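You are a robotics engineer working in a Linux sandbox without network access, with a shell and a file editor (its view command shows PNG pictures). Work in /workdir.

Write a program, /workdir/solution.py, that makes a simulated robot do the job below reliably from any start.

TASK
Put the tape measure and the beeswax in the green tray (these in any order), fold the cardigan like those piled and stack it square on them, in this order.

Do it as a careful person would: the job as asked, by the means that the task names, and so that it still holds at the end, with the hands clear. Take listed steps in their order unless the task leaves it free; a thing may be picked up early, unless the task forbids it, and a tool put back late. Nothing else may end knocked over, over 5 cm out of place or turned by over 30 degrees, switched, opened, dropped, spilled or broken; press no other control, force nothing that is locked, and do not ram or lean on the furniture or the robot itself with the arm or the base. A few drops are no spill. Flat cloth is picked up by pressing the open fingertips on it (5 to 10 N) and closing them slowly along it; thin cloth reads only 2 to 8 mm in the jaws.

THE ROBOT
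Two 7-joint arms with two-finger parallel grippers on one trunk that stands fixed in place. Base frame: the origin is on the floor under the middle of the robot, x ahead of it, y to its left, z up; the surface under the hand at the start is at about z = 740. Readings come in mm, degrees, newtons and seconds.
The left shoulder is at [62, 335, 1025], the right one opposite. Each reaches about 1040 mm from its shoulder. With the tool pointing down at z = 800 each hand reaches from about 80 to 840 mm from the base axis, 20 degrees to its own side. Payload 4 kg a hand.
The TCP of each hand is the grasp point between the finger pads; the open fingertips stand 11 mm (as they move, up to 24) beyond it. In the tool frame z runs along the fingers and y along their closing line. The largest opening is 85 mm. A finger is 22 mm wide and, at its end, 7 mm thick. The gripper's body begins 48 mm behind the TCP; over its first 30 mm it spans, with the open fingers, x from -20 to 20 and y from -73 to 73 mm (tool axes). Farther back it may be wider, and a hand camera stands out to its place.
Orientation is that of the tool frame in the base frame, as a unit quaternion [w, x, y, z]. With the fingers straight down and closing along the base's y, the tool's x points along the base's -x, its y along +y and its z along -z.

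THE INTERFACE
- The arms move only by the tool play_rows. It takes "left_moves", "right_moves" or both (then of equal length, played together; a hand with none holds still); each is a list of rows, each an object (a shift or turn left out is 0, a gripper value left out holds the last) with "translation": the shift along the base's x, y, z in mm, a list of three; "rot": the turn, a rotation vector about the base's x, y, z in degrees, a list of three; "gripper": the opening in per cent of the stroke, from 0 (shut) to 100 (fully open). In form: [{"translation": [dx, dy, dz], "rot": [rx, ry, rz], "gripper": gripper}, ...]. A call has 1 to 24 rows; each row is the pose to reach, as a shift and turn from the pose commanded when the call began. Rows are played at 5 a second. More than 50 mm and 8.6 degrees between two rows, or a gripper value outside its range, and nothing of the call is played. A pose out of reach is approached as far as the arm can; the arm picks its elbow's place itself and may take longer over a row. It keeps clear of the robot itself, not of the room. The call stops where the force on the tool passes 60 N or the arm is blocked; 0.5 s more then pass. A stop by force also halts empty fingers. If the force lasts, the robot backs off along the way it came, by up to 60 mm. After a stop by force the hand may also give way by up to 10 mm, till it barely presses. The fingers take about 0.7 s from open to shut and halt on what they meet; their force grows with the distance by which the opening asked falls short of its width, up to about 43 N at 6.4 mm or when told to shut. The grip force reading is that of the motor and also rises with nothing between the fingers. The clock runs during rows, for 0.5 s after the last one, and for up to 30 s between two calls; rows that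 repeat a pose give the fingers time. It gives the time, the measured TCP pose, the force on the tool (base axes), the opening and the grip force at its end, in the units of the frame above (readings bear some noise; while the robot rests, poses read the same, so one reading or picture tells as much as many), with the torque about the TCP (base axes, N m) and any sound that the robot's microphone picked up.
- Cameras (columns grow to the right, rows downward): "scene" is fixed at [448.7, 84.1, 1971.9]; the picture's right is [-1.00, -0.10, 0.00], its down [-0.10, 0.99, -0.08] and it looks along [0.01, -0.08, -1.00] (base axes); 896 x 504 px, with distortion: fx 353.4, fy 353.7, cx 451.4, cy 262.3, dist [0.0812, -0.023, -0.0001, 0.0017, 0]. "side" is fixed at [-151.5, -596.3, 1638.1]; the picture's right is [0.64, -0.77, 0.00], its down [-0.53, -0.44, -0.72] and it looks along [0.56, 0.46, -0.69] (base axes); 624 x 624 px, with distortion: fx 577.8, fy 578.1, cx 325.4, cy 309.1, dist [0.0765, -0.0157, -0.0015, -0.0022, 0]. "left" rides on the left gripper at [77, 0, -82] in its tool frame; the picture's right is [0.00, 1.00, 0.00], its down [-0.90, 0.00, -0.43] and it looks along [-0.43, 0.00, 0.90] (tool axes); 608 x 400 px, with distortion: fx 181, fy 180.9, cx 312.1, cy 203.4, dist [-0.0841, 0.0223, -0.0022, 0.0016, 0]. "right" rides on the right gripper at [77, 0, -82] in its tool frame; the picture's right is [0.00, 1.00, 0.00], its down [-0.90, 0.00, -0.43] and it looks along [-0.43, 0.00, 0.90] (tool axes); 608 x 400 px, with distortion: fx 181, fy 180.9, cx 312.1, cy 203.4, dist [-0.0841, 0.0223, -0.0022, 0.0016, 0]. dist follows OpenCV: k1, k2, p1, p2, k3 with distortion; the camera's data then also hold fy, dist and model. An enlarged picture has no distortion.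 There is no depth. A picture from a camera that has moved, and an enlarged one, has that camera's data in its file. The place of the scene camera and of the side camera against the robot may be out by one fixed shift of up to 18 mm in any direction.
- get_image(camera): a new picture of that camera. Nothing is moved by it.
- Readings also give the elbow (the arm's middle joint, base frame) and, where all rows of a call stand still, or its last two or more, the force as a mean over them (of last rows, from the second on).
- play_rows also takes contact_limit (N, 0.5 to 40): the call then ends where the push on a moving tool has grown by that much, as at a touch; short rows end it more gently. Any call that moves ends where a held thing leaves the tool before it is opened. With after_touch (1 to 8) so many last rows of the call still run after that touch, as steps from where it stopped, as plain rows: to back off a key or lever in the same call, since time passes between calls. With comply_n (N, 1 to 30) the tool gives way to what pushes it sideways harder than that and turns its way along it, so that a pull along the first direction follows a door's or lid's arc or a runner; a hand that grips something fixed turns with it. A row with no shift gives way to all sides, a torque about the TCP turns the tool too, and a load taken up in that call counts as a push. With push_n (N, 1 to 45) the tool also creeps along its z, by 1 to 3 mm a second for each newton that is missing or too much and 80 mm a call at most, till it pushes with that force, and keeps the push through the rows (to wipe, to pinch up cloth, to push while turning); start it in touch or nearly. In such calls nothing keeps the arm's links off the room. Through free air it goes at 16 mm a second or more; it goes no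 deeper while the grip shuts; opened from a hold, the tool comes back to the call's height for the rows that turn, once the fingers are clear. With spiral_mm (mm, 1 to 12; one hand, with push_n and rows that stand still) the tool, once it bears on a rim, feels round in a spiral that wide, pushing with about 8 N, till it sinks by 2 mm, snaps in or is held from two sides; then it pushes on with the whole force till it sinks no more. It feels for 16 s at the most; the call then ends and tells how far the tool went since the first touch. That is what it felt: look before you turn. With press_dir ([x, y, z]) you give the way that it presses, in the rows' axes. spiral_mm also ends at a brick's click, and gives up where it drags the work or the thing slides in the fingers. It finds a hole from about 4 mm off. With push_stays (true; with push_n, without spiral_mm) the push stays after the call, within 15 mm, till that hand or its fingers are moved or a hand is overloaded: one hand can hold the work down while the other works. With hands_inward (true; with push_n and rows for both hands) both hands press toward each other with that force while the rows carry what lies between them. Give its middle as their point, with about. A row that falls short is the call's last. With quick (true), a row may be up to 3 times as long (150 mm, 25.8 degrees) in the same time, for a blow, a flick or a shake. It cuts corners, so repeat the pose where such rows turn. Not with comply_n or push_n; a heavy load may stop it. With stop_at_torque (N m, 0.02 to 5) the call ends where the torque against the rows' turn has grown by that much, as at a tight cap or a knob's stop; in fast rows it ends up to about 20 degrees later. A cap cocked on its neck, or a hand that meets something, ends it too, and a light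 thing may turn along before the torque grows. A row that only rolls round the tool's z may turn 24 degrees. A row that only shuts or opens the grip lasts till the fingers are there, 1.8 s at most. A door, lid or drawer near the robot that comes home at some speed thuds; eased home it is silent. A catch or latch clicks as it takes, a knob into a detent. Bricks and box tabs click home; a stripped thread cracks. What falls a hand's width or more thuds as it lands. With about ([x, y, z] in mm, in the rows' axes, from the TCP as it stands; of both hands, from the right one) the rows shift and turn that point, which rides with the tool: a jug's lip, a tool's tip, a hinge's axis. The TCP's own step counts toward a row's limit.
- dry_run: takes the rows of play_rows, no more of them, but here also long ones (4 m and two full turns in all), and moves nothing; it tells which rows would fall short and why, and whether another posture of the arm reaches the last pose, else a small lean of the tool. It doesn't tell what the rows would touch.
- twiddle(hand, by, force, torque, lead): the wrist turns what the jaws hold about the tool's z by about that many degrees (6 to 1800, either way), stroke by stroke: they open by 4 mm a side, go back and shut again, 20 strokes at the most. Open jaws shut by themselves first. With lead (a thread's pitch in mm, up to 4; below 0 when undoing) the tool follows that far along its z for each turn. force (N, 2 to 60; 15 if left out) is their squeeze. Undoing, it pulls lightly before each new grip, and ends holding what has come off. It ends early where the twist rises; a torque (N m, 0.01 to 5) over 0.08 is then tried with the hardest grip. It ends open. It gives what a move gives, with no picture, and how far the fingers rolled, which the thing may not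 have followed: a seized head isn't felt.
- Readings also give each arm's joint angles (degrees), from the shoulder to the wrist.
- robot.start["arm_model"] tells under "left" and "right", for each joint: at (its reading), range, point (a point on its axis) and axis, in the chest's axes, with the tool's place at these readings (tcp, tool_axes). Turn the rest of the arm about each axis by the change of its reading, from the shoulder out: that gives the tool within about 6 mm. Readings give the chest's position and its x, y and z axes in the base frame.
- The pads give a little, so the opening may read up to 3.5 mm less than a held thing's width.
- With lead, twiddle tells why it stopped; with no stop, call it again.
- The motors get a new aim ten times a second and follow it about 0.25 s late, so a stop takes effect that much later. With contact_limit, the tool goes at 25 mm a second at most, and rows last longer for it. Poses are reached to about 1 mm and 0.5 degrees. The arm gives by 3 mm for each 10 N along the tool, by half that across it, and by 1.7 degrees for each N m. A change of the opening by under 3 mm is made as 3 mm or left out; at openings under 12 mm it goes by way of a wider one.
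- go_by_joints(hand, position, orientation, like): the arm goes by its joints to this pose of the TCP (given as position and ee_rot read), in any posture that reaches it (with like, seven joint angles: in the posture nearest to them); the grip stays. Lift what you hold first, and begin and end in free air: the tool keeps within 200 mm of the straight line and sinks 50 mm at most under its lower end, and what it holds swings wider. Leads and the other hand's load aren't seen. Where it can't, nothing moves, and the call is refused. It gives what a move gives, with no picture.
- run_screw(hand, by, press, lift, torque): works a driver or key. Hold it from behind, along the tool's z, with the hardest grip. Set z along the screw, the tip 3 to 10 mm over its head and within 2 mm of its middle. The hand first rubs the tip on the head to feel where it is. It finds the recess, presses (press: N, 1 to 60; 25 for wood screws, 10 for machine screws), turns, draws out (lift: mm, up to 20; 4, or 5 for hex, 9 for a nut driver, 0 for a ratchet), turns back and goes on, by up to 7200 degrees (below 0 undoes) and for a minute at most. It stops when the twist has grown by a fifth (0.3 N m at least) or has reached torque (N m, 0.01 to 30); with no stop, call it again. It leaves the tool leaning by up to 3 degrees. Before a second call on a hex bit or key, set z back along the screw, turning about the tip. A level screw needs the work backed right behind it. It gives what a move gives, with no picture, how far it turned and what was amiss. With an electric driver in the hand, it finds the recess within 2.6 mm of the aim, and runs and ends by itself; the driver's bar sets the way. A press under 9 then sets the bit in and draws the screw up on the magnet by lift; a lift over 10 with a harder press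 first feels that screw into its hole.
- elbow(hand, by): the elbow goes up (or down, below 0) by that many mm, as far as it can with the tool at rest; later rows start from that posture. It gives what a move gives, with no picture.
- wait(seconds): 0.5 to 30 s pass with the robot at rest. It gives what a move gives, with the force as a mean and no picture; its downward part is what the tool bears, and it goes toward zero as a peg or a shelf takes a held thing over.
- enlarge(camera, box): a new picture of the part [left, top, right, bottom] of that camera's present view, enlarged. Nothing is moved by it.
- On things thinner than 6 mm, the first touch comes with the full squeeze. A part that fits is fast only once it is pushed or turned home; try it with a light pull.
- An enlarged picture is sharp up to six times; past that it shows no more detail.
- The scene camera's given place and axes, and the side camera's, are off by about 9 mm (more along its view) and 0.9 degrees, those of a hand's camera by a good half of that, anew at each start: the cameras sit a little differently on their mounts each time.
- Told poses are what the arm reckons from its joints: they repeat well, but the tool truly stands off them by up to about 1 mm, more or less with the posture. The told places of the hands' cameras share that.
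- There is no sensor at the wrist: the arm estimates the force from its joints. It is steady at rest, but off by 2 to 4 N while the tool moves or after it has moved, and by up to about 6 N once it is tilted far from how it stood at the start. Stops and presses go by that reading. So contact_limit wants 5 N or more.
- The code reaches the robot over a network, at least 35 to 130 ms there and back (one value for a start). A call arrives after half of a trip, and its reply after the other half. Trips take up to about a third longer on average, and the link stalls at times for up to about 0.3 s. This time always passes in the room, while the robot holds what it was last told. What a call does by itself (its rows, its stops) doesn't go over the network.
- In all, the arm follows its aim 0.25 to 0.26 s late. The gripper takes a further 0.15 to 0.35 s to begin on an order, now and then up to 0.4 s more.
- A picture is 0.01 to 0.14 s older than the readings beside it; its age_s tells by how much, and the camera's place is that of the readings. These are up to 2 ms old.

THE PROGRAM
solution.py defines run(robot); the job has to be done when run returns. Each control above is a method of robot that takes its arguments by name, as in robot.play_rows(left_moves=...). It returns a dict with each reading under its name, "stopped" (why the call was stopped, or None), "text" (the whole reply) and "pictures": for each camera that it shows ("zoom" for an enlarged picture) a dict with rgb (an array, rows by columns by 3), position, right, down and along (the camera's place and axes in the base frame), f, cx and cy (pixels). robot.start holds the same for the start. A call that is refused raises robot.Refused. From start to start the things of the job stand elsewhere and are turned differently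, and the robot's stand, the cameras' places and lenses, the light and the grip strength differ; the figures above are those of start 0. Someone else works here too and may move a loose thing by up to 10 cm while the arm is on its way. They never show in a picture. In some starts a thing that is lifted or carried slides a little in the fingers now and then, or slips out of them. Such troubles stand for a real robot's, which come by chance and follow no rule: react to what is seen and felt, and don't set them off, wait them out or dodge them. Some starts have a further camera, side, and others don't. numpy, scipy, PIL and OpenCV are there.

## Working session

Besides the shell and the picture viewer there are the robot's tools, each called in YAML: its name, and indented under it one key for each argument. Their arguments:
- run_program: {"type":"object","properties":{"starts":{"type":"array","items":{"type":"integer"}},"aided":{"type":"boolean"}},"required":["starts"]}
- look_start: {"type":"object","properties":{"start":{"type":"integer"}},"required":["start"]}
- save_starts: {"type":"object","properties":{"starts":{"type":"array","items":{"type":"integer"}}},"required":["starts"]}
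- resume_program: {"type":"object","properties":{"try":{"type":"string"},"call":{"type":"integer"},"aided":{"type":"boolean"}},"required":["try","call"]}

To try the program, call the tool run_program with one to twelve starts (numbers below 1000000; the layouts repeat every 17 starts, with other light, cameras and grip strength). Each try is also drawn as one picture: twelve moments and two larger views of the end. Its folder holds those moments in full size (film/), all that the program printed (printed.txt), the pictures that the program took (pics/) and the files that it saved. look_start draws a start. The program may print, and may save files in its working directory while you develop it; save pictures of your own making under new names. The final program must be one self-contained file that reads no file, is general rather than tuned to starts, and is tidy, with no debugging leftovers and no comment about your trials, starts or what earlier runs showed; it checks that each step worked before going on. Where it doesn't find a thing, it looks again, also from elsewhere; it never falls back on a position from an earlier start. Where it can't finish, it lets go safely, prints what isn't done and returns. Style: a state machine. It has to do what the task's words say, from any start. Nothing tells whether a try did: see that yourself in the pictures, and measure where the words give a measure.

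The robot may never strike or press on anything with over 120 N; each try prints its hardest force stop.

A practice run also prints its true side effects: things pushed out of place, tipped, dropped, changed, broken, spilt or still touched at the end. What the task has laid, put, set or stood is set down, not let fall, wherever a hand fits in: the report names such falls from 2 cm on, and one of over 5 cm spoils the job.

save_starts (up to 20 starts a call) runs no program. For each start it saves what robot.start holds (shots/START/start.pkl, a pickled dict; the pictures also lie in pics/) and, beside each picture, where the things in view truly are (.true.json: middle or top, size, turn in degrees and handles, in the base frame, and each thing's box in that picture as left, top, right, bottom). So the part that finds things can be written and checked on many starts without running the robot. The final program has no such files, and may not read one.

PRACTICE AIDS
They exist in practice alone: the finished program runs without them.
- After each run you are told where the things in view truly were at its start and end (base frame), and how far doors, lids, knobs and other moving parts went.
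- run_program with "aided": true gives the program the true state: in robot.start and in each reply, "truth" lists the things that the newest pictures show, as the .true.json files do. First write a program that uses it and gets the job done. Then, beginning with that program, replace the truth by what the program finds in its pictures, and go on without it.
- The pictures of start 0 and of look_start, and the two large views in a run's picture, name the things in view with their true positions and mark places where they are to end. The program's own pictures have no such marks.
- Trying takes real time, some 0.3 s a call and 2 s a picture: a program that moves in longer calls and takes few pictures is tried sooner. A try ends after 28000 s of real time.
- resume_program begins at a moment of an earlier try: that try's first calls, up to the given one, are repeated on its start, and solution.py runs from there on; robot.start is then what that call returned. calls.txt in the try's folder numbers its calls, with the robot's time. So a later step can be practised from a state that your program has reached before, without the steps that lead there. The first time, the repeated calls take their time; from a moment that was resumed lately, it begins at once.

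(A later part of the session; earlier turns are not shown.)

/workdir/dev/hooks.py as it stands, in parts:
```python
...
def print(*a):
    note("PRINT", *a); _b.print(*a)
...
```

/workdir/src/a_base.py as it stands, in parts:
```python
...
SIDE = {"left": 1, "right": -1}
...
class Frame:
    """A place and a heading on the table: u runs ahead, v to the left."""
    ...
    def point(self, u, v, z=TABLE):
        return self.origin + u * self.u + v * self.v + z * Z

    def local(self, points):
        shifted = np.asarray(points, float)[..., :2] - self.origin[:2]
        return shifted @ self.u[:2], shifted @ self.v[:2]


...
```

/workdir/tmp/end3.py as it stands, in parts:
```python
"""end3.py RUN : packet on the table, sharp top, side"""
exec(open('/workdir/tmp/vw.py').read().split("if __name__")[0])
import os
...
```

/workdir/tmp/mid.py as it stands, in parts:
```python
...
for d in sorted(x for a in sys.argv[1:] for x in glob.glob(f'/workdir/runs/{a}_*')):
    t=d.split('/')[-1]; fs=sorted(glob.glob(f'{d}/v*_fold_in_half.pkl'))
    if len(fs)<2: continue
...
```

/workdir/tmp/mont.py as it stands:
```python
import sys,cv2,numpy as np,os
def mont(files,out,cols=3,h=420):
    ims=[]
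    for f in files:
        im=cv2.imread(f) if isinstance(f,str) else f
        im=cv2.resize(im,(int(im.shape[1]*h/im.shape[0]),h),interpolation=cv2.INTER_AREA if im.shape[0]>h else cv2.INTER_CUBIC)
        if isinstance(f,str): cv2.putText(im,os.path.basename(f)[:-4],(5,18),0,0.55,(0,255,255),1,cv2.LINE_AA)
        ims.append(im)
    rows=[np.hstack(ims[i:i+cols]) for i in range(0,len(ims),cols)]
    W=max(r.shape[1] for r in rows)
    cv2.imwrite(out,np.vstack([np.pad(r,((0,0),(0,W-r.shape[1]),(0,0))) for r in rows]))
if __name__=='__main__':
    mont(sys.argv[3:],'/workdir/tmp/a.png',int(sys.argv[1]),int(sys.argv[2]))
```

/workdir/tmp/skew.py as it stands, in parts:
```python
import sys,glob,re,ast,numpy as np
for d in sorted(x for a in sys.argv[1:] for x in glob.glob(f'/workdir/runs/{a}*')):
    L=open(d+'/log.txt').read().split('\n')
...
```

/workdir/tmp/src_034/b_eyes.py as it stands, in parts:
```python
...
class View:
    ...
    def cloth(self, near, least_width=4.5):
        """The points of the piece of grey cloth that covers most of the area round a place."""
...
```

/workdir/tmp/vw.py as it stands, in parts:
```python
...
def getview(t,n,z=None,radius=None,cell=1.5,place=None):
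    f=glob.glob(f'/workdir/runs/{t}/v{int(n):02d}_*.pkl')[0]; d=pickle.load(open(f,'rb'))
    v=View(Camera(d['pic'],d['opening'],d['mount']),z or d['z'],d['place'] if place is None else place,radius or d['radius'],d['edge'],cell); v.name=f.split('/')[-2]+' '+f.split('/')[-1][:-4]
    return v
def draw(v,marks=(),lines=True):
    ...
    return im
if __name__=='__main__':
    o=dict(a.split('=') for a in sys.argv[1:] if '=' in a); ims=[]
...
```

View /workdir/tmp/a.png

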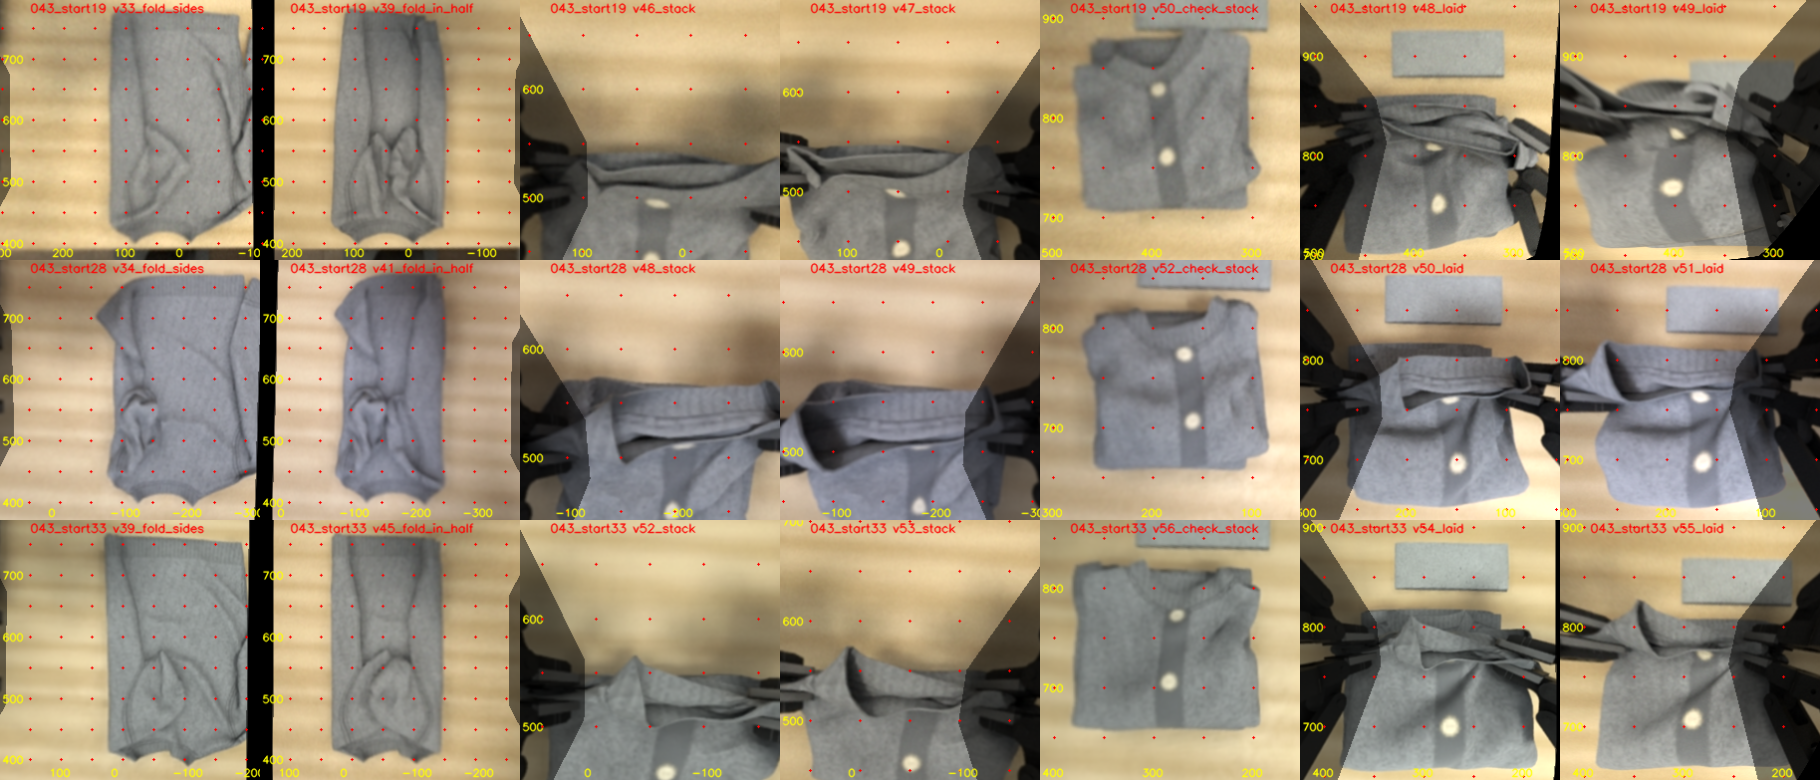

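```bash
cd /workdir; grep -E "EDGES|FOLD|FURTHER" runs/043_start28/log.txt | cut -c1-130; for d in runs/043*; do echo -n "${d##*start}: "; grep FOLD $d/log.txt | awk '{gsub(/\[|\]/," "); if ($3>200 && $5>200) printf "%s(%d,%d>%d) ", substr($2,1,1),$3,$4,$6}'; echo; done; cat > tmp/strips.py <<'EOF'
exec(open('/workdir/tmp/vw.py').read().split("if __name__")[0])
ims=[];H=420
for d in sorted(x for a in sys.argv[1:] for x in glob.glob(f'/workdir/runs/{a}*')):
    t=d.split('/')[-1]; fs=sorted(glob.glob(f'{d}/v*_fold_in_half.pkl'))
    if not fs: continue
    v=getview(t+'/',fs[0].split('/')[-1][1:3],None,205,410/H); v.name=''; im=np.ascontiguousarray(draw(v,lines=False)[:,70:350]); cv2.putText(im,t,(3,H-20),0,0.45,(0,0,255),1); ims.append(im)
while len(ims)%6: ims.append(ims[0]*0)
cv2.imwrite('/workdir/tmp/a.png',np.vstack([np.hstack([x[:H] for x in ims[i:i+6]]) for i in range(0,len(ims),6)]))
EOF
python3 tmp/strips.py 043
```

```text
  EDGES L 102 162 170 173 147 162 131 R 127 157 157 158 160 163 164 len -2 370
  FOLD left [305.5 158.2] [68. 40.] frame [ 403.8 -162.5    0. ]
  EDGES L 99 155 141 114 87 90 87 R 128 154 155 157 158 160 163 len -4 368
  FOLD left [112.  133.5] [106.   38.5] frame [ 403.8 -162.5    0. ]
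  FURTHER -8.0
  EDGES L 81 81 74 75 74 90 80 R 130 154 155 157 158 160 163 len -4 366
  FOLD left [299.2  97. ] [309.2  64.2] frame [ 403.8 -162.5    0. ]
  EDGES L 81 81 74 74 72 80 71 R 131 152 154 155 157 158 160 len -6 366
  EDGES L 80 83 76 76 74 80 74 R 125 171 177 180 180 183 186 len -3 369
  FOLD right [ 347.5 -167. ] [ 68. -40.] frame [ 403.8 -162.5    0. ]
  EDGES L 80 83 76 76 74 80 74 R 126 171 177 150 149 143 135 len -3 369
  FOLD right [ 112. -159.] [106. -13.] frame [ 403.8 -162.5    0. ]
  FURTHER 4.0
  EDGES L 80 83 76 76 74 77 73 R 87 84 81 79 91 102 110 len -2 363
  FOLD right [ 328. -106.] [338.  -57.5] frame [ 403.8 -162.5    0. ]
  EDGES L 80 83 76 76 74 76 74 R 87 84 81 82 85 87 84 len -2 369
  EDGES L 81 84 75 75 73 76 73 R 87 84 82 83 86 86 83 len -2 366
10: l(328,91>68) 
18: 
19: r(328,-103>-59) 
2: 
20: 
22: 
23: l(328,91>68) r(328,-97>-64) 
24: r(328,-94>-66) 
26: 
28: l(299,97>64) r(328,-106>-57) 
33: r(328,-101>-60) 
8: 
```

View /workdir/tmp/a.png

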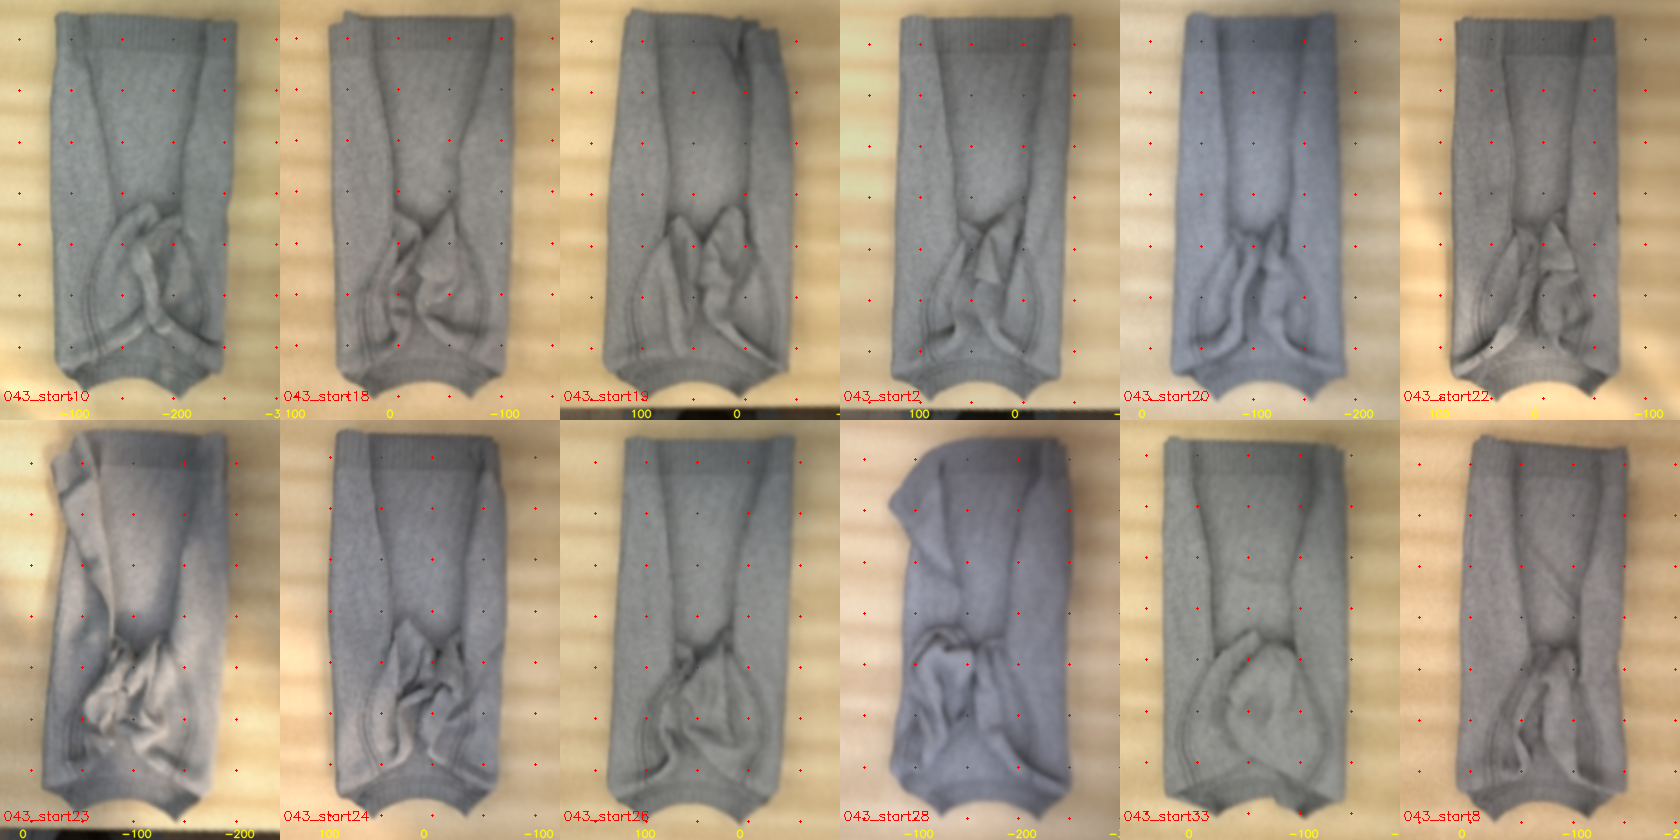

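```bash
cd /workdir; grep -E "EDGES|FOLD|FURTHER" runs/043_start23/log.txt | cut -c1-130 | head -8; python3 - <<'EOF'
exec(open('/workdir/tmp/vw.py').read().split("if __name__")[0])
ims=[];H=300
for t in ('043_start28','043_start23'):
    d='/workdir/runs/'+t
    def pick(p): return [f.split('/')[-1][1:3] for f in sorted(glob.glob(f'{d}/v*_{p}.pkl'))]
    for n in pick('check_lay')[:1]+pick('fold_sides')[:2]+pick('held')[:1]+pick('fold_sides')[2:4]:
        ims.append(draw(getview(t+'/',n,None,230,460/H),lines=False))
mont(ims,'/workdir/tmp/a.png',6,H)
EOF
for d in runs/03[124]* runs/043*; do echo "${d##*/} $(grep EDGES $d/log.txt | sed -n 2p | cut -d' ' -f4-11) $(grep -B1 'FOLD right \[ *1[01]' $d/log.txt | grep EDGES | head -1 | cut -d' ' -f12-19)"; done | awk '{f=""; if ($8<115||$9<105||$16<115||$17<105) print}'
```

```text
  EDGES L 108 171 180 183 179 177 177 R 122 134 134 134 136 135 137 len 0 372
  FOLD left [344.5 163.3] [68. 40.] frame [ 407.  -106.2    0. ]
  EDGES L 107 167 173 152 144 137 126 R 121 133 133 133 134 135 137 len -2 372
  FOLD left [112. 156.] [106.  16.] frame [ 407.  -106.2    0. ]
  FURTHER -11.0
  EDGES L 80 78 75 74 71 72 95 R 122 133 133 133 134 134 135 len -2 370
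  FOLD left [328.  91.] [338.   68.8] frame [ 407.  -106.2    0. ]
  EDGES L 81 78 75 74 69 65 78 R 122 133 133 133 134 135 135 len 0 370
031_start22 L 108 170 185 144 146 140 134 R 114 168 165 129 103 109 120
031_start33 L 117 171 189 150 146 143 132 R 131 164 180 140 124 112 121
031_start8 L 108 171 185 153 147 143 132 R 113 170 173 141 115 100 94
034_start22 L 126 179 168 140 146 141 135 R 122 159 153 118 93 99 85
034_start8 L 108 174 180 152 129 111 123 R 117 168 179 158 149 144 133
043_start28 L 99 155 141 114 87 90 87 R 126 171 177 150 149 143 135
```

View /workdir/tmp/a.png

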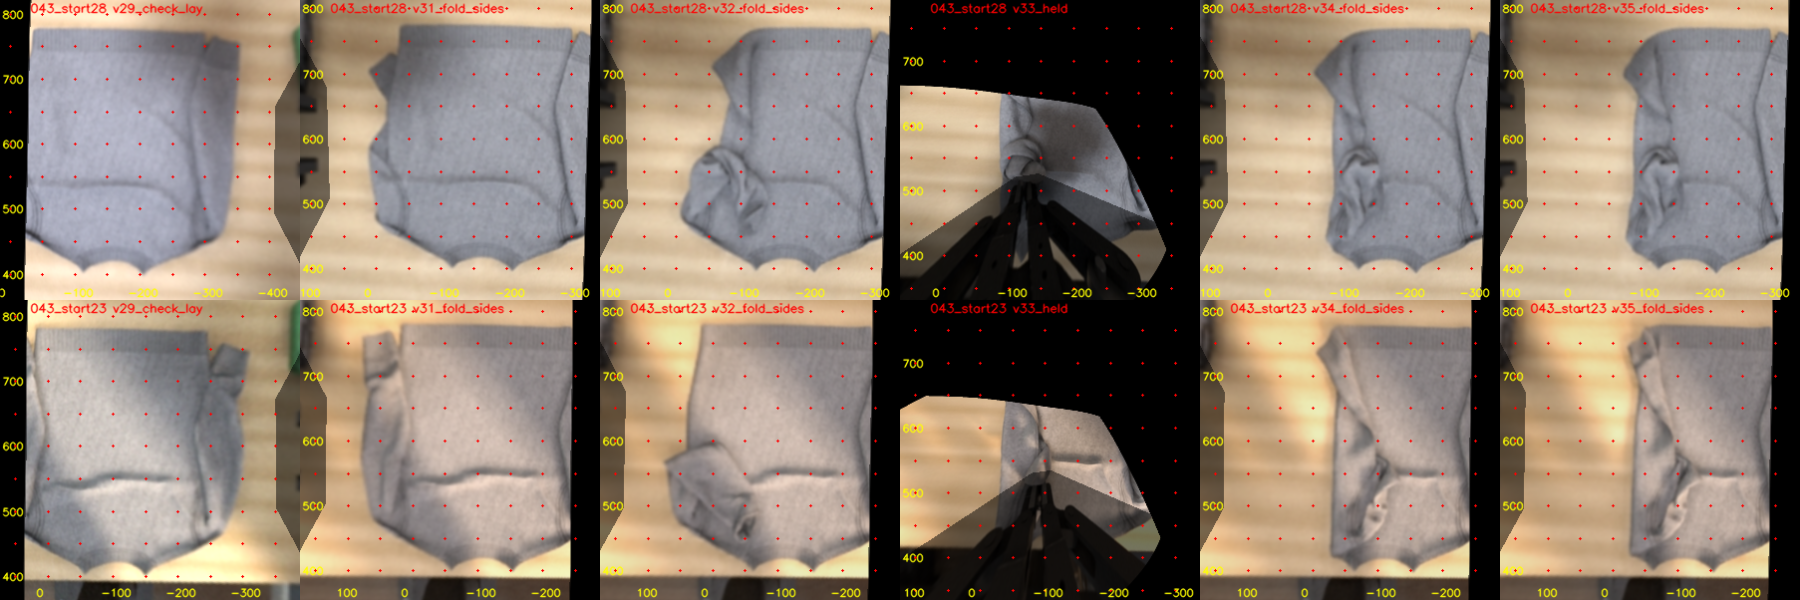

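```bash
cd /workdir; cat > tmp/cuffs.py <<'EOF'
exec(open('/workdir/tmp/vw.py').read().split("if __name__")[0])
import re
rows=[]
for d in sorted(x for a in sys.argv[1:] for x in glob.glob(f'/workdir/runs/{a}*')):
    t=d.split('/')[-1]; L=open(d+'/log.txt').read().split('\n'); last=None; done=set()
    for i,l in enumerate(L):
        m=re.match(r'  view v(\d+)_fold_sides',l)
        if m: last=m[1]
        m=re.match(r'  FOLD (\w+) \[([^\]]*)\] \[([^\]]*)\] frame \[([^\]]*)\]',l)
        if m and last and m[1] not in done and abs(float(m[3].split()[0])-68)<1:
            done.add(m[1]); side=SIDE[m[1]]; f=Frame(np.array(m[4].split(),float),0)
            view=getview(t+'/',last); u,v=f.local(view.cloth(f.point(180,0),12)); v=side*v
            e=[x for x in L[i:] if 'EDGES' in x][0].split(); after=[int(x) for x in (e[2:9] if side>0 else e[10:17])]
            prof=[int(v[abs(u-k)<5].max(initial=0)) for k in (130,180,230,280,330)]
            rows.append((min(after[4]-146,after[5]-141,after[6]-132),t,m[1][0],last,prof,int(v[u>235].max()),int(u[v>150].max()),after[3:]))
rows.sort()
for r in rows[:26]: print(*r)
print(len(rows),np.percentile([r[5] for r in rows[26:]],[0,5,25,50,75,100]),np.percentile([r[4][3] for r in rows[26:]],[0,5,25,50,75,100]),np.percentile([r[6] for r in rows[26:]],[0,5,25,50,75,100]))
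ims=[]
for r in rows[:14]+rows[-4:]:
    v=getview(r[1]+'/',r[3],None,230,460/260); v.name=f'{r[1]} {r[2]} {r[0]}'; ims.append(draw(v,lines=False))
mont(ims,'/workdir/tmp/a.png',6,260)
EOF
python3 tmp/cuffs.py 031 032 034 043
```

```text
-59 043_start28 l 31 [170, 173, 147, 162, 131] 170 316 [114, 87, 90, 87]
-53 034_start22 r 36 [166, 172, 151, 175, 156] 183 327 [118, 93, 99, 85]
-43 031_start22 r 35 [171, 174, 159, 175, 166] 181 333 [129, 103, 109, 120]
-41 031_start8 r 34 [180, 177, 168, 160, 142] 171 318 [141, 115, 100, 94]
-38 034_start10 r 36 [175, 172, 181, 187, 177] 192 330 [119, 108, 120, 134]
-30 034_start8 l 30 [190, 192, 192, 193, 195] 195 357 [152, 129, 111, 123]
-29 031_start33 r 43 [180, 186, 186, 177, 174] 184 346 [140, 124, 112, 121]
-26 034_start26 r 33 [172, 184, 171, 177, 187] 187 343 [135, 120, 121, 127]
-22 032_start19 r 35 [196, 205, 211, 214, 210] 214 335 [134, 124, 120, 115]
-20 032_start28 l 31 [197, 204, 203, 200, 195] 201 355 [140, 126, 126, 123]
-19 032_start29 r 35 [199, 210, 213, 211, 208] 213 354 [154, 127, 127, 120]
-19 034_start33 r 41 [187, 189, 192, 196, 195] 196 348 [140, 127, 123, 121]
-19 043_start2 r 35 [199, 208, 211, 210, 210] 210 357 [152, 127, 130, 129]
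-18 032_start33 l 36 [183, 191, 197, 201, 185] 201 354 [134, 132, 126, 114]
-17 031_start32 r 35 [177, 195, 201, 199, 198] 199 361 [165, 135, 127, 115]
-15 043_start19 r 34 [185, 189, 192, 195, 194] 197 345 [138, 131, 130, 126]
-12 031_start19 r 34 [195, 190, 178, 172, 124] 175 292 [135, 134, 130, 124]
-12 034_start23 l 31 [194, 198, 198, 198, 192] 198 355 [144, 140, 132, 120]
-12 034_start33 l 36 [203, 207, 212, 215, 216] 216 349 [143, 134, 131, 125]
-10 031_start20 l 30 [178, 180, 178, 181, 184] 186 355 [144, 141, 134, 122]
-10 034_start28 l 31 [180, 181, 177, 172, 180] 180 354 [150, 140, 132, 122]
-9 032_start24 r 35 [184, 192, 196, 198, 198] 198 358 [146, 143, 133, 123]
-9 032_start33 r 40 [181, 186, 186, 189, 190] 190 349 [141, 137, 138, 138]
-8 043_start8 r 34 [183, 193, 199, 198, 187] 201 348 [140, 140, 135, 124]
-7 034_start10 l 31 [186, 200, 206, 215, 212] 215 354 [149, 140, 135, 125]
-7 034_start20 l 30 [180, 187, 192, 196, 198] 198 363 [149, 143, 135, 125]
96 [179.  182.9 189.  195.  201.  227. ] [174.  178.4 186.  190.5 195.  227. ] [306.  327.4 343.  352.  355.8 364. ]
```

View /workdir/tmp/a.png

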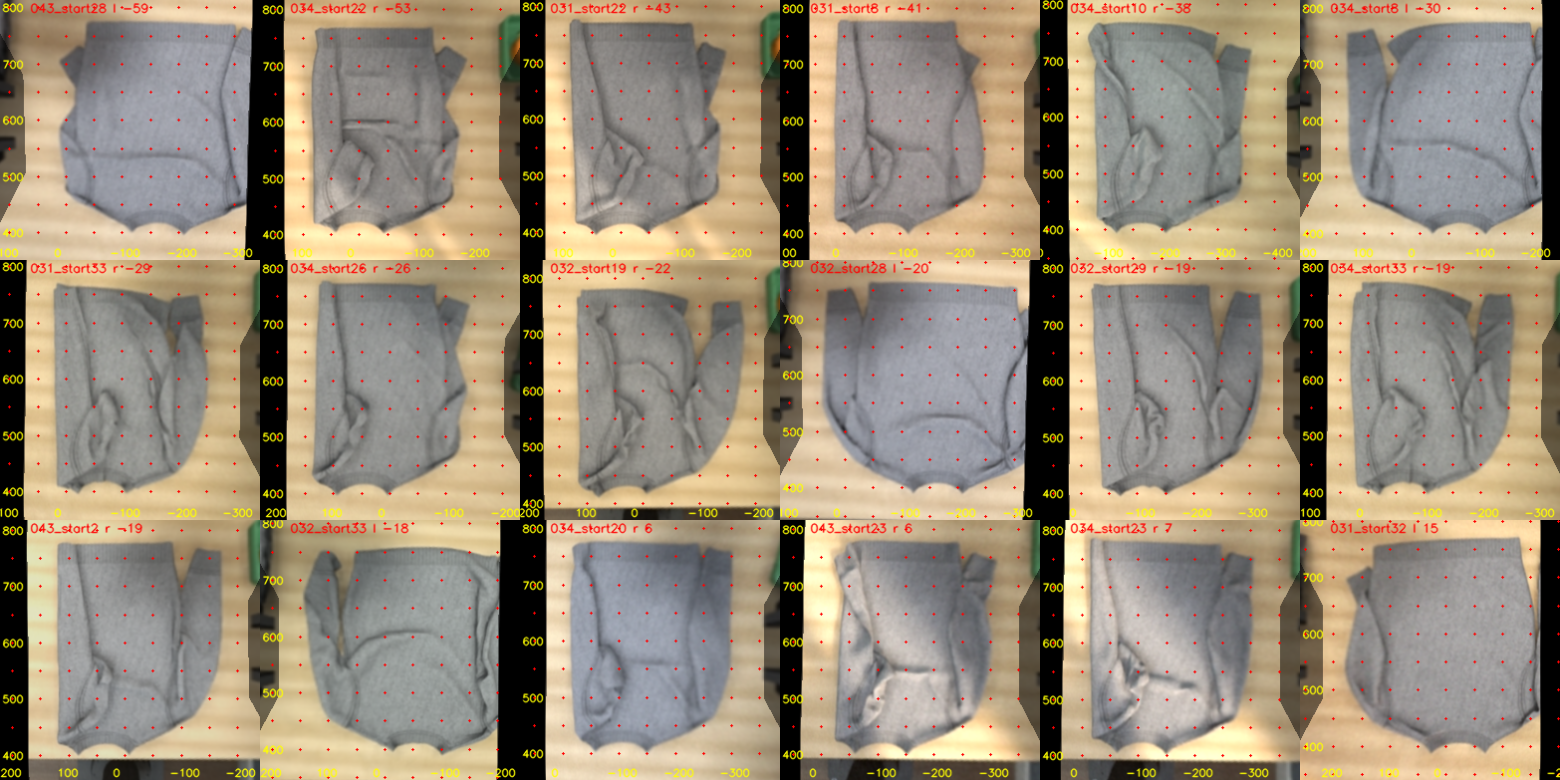

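```bash
cd /workdir; ls; wc -l src/*.py; cat build.py
```

```text
a.png
build.py
dev
pics
runs
shots
solution.py
src
start0
tmp
  244 src/a_base.py
  243 src/b_eyes.py
  118 src/c_cloth.py
  427 src/d_job.py
 1032 total
"""build.py [final] [stop=a,b] [from=TRY:STATE[:N],...] [extra=file,...]"""
import sys,glob,ast,re
opt=dict(a.split('=',1) if '=' in a else (a,1) for a in sys.argv[1:])
src=''.join(open(f).read().rstrip('\n')+'\n\n\n' for f in sorted(glob.glob('/workdir/src/*.py'))).rstrip('\n')+'\n'
if 'final' not in opt:
    res=[]
    for spec in opt['from'].split(',') if 'from' in opt else []:
        t,s,*n=spec.split(':'); n=int(n[0]) if n else 0
        L=[l for l in open(f'/workdir/runs/{t}/states.txt') if l.split("'")[1]==s][n].strip()
        T=[l for l in open(f'/workdir/runs/{t}/log.txt') if l.startswith(f'STATE {s} ')][n].split()[5]
        res.append(f'({T}, {t!r}, {L})'); print(t,'resume at call',L.split(',')[0][1:],'t',T)
    states=[m for m in re.findall(r'return (?:self\.\w+ if [^\n]* else )?self\.(\w+)\n',src)+re.findall(r'return self\.(\w+) if',src)+["survey","turn_over"]]
    src+=f"\nSTATES={sorted(set(states))!r}\nSTOP_AT={opt.get('stop','').split(',')!r}\nRESUMES=[{', '.join(res)}]\n"
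    src+=open('/workdir/dev/hooks.py').read()
    if 'var' in opt: src+=f"\nVARIANT = {opt['var']}\n"
    if 'extra' in opt: src+=''.join(open(f'/workdir/dev/{f}.py').read() for f in opt['extra'].split(','))
compile(src,'solution.py','exec'); open('/workdir/solution.py','w').write(src)
```

```bash
cd /workdir; cat src/a_base.py
```

```text
"""Puts the tape measure and the beeswax in the tray, folds the cardigan and stacks it on the pile.

Everything is found with the two hand cameras. The cardigan is laid on its face, its sleeves and
sides are folded in, its collar half is folded over the hem half, and both hands lay the packet on
the pile. Lengths are in mm and angles in degrees, in the base frame.
"""
from collections import Counter, namedtuple

import cv2
import numpy as np
from scipy import ndimage
from scipy.optimize import least_squares
from scipy.spatial.transform import Rotation as Rot

TABLE = 740.0
HANDS = ("left", "right")
SIDE = {"left": 1, "right": -1}
OTHER = {"left": "right", "right": "left"}
SHOULDER = {hand: np.array([62.0, 335.0 * SIDE[hand], 1025.0]) for hand in HANDS}
X, Y, Z = np.eye(3)
STROKE = 85.0  # the jaws' widest opening
TIP = 22.0  # from the TCP to the fingertips; all places of a hand are those of its tips
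WRIST = 332.0  # from the fingertips back to the middle of the wrist
NEAR, FAR = 268.0, 705.0  # how near to the shoulder and how far from it the wrist can be
HELD = 0.9  # jaws that read more than this have cloth between them
SAFE = 1.8  # from this on, enough of it to lift it by
FIRM = 2.25  # and from this on, more than its top layer

Way = namedtuple("Way", "tip rot opening", defaults=(None,))


class Trouble(Exception):
    """A step did not work."""


# ---------------------------------------------------------------- geometry

def unit(vector):
    return np.asarray(vector, float) / max(np.linalg.norm(vector), 1e-9)


def at(place, z):
    return np.array([place[0], place[1], z], float)


def level(heading):
    """The level unit vector at this angle from the base's x."""
    return np.array([np.cos(np.radians(heading)), np.sin(np.radians(heading)), 0.0])


def heading_of(vector):
    return float(np.degrees(np.arctan2(vector[1], vector[0])))


def wrap(angle, period=360.0):
    return (angle + period / 2) % period - period / 2


def about(axis, angle):
    return Rot.from_rotvec(np.radians(angle) * unit(axis))


def upright(yaw):
    """Fingers straight down, closing along yaw + 90, with the camera toward yaw + 180."""
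    return about(Z, yaw) * about(Y, 180)


def leaning(direction, angle):
    """The turn that swings the fingers from straight down toward a level direction."""
    return about(np.cross(-Z, direction), angle)


def lean_and_yaw(hand, rot):
    """Splits an orientation into a lean and a yaw, counted the way this wrist can turn."""
    fingers = rot.apply(Z)
    lean = unit(np.cross(-Z, fingers)) * np.arccos(np.clip(-fingers[2], -1, 1))
    yaw = heading_of(-(Rot.from_rotvec(-lean) * rot).apply(X))
    return lean, 120 * SIDE[hand] + wrap(yaw - 120 * SIDE[hand])


def within_reach(hand, tip, rot, margin=0.0):
    """The orientation nearest to rot that keeps the wrist within the arm's reach."""
    back, home = -rot.apply(Z), SHOULDER[hand] - tip
    gap = np.linalg.norm(home)
    limits = [np.arccos(np.clip((gap ** 2 + WRIST ** 2 - span ** 2) / (2 * gap * WRIST), -1, 1))
              for span in (NEAR + margin, FAR - margin)]
    angle = np.arccos(np.clip(back @ home / gap, -1, 1))
    return about(np.cross(home, back), np.degrees(np.clip(angle, *limits) - angle)) * rot


def level_reach(hand, tip, rot):
    """Leans about the closing line as far as the reach needs, so the fingertips stay level."""
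    def cost(lean):
        leant = about(rot.apply(Y), lean) * rot
        rest = (within_reach(hand, tip, leant, 8) * leant.inv()).magnitude()
        return abs(lean) + 5 * np.degrees(rest)

    lean = min(range(-30, 31, 2), key=cost)
    return within_reach(hand, tip, about(rot.apply(Y), lean) * rot)


class Frame:
    """A place and a heading on the table: u runs ahead, v to the left."""

    def __init__(self, origin, heading):
        self.origin, self.heading = at(origin, 0), heading
        self.u, self.v = level(heading), level(heading + 90)

    def point(self, u, v, z=TABLE):
        return self.origin + u * self.u + v * self.v + z * Z

    def local(self, points):
        shifted = np.asarray(points, float)[..., :2] - self.origin[:2]
        return shifted @ self.u[:2], shifted @ self.v[:2]


def extent(along, across, middle, half_width):
    """The least and the greatest value of along, in the band where across is near middle."""
    band = along[np.abs(across - middle) <= half_width]
    if len(band) < 4:
        raise Trouble("there is no cloth where it should be")
    return band.min(), band.max()


# ---------------------------------------------------------------- the arms

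class Arms:
    """Moves the hands by the places of their fingertips."""

    def __init__(self, robot):
        self.robot, self.reading = robot, robot.start

    def rot(self, hand):
        w, x, y, z = self.reading[hand + "_ee_rot"]
        return Rot.from_quat([x, y, z, w])

    def tip(self, hand):
        return np.array(self.reading[hand + "_position"]) + self.rot(hand).apply(TIP * Z)

    def width(self, hand):
        return self.reading[hand + "_gripper_width"]

    def gripping(self, hand):
        return self.width(hand) > HELD and self.reading[hand + "_grip_force"] > 2

    def shifted(self, hand, shift, opening=None):
        return Way(self.tip(hand) + shift, self.rot(hand), opening)

    def move(self, ways, step=46.0, **options):
        """Goes through each hand's list of ways; tells whether a touch ended the move."""
        for _ in range(2):
            rows = self._rows(ways, step)
            count = len(next(iter(rows.values())))
            for part in np.array_split(np.arange(count), -(-count // 24)):
                if self._play({hand: [rows[hand][i] for i in part] for hand in rows}, **options):
                    return True
            ways = {hand: rows[hand][-1:] for hand in rows}
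            short = [hand for hand in ways if not self._reached(hand, ways[hand][0])]
            if not short:
                return False
        raise Trouble(f"the {short[0]} hand fell short of {ways[short[0]][0].tip.round()}")

    def stand_by(self):
        """Takes each hand to its own side, in a posture that is far from the joints' ends."""
        for hand in HANDS:
            x, y, z, w = upright(SIDE[hand] * 90).as_quat().tolist()
            self.reading = self.robot.go_by_joints(
                hand=hand, position=[450.0, SIDE[hand] * 320.0, TABLE + 260],
                orientation=[w, x, y, z], like=[0, 25, 0, 90, 0, 65, 90])

    def grip(self, openings):
        self._play({hand: [self.shifted(hand, 0, opening)] for hand, opening in openings.items()})

    def pinch(self, inward, opening):
        """Presses the open fingertips on cloth and shuts them, the outer toward the inner one."""
        shut = [0, 0, 1 / 6, 2 / 6, 3 / 6, 4 / 6, 5 / 6, 1, 1, 1]
        idle = [-self.rot(hand).apply(Z) @ self.reading[hand + "_wrist_force"] for hand in inward]
        self._play({hand: [self.shifted(hand, 0.42 * opening * k * way, opening * (1 - k))
                           for k in shut] for hand, way in inward.items()},
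                   push_n=7.5 + float(np.clip(max(idle), 0, 6)))

    def unpinch(self, outward, opening):
        """A pinch in reverse, which spreads the gathered cloth again."""
        self._play({hand: [self.shifted(hand, 0.42 * opening * k * way, opening * k)
                           for k in (0.2, 0.4, 0.6, 0.8, 1, 1)] for hand, way in outward.items()})

    def _reached(self, hand, way):
        turn = np.degrees((way.rot * self.rot(hand).inv()).magnitude())
        return np.linalg.norm(way.tip - self.tip(hand)) <= 25 and turn <= 12

    def _rows(self, ways, step):
        rows = {hand: [Way(self.tip(hand), self.rot(hand))] for hand in ways}
        begins = {hand: rows[hand][0] for hand in ways}
        for ends in zip(*ways.values()):
            ends = dict(zip(ways, ends))
            count = max(1, *(int(np.ceil(np.linalg.norm(ends[hand].tip - begins[hand].tip) / step))
                             for hand in ways))
            while True:
                leg = {hand: self._leg(hand, begins[hand], ends[hand], count) for hand in ways}
                over = max(self._stride([rows[hand][-1]] + leg[hand]) for hand in ways)
                if over <= 1:
                    break
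                if count > 200:
                    raise Trouble("no smooth way was found for the arm")
                count = max(count + 1, int(count * over))
            for hand in ways:
                rows[hand] += leg[hand]
            begins = ends
        return {hand: rows[hand][1:] for hand in ways}

    @staticmethod
    def _leg(hand, begin, end, count):
        (lean0, yaw0), (lean1, yaw1) = lean_and_yaw(hand, begin.rot), lean_and_yaw(hand, end.rot)
        leg = []
        for k in np.arange(1, count + 1) / count:
            tip = begin.tip + k * (end.tip - begin.tip)
            rot = Rot.from_rotvec(lean0 + k * (lean1 - lean0)) * upright(yaw0 + k * (yaw1 - yaw0))
            leg.append(Way(tip, within_reach(hand, tip, rot), end.opening))
        return leg

    @staticmethod
    def _stride(rows):
        """The longest step between these rows, as a share of what a row may have."""
        rots = Rot.concatenate([row.rot for row in rows])
        places = np.array([row.tip for row in rows]) - rots.apply(TIP * Z)
        return max(np.linalg.norm(np.diff(places, axis=0), axis=1).max() / 48.5,
                   np.degrees((rots[1:] * rots[:-1].inv()).magnitude()).max() / 8.3)

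    def _play(self, rows, **options):
        for hand, ways in rows.items():
            place, back = np.array(self.reading[hand + "_position"]), self.rot(hand).inv()
            options[hand + "_moves"] = moves = []
            for way in ways:
                moves.append({"translation": (way.tip - way.rot.apply(TIP * Z) - place).tolist(),
                              "rot": np.degrees((way.rot * back).as_rotvec()).tolist()})
                if way.opening is not None:
                    moves[-1]["gripper"] = float(np.clip(100 * way.opening / STROKE, 0, 100))
        self.reading = self.robot.play_rows(**options)
        stopped = self.reading["stopped"]
        if stopped and "contact_limit" not in options:
            raise Trouble(f"the arm was stopped: {stopped}")
        return bool(stopped)
```

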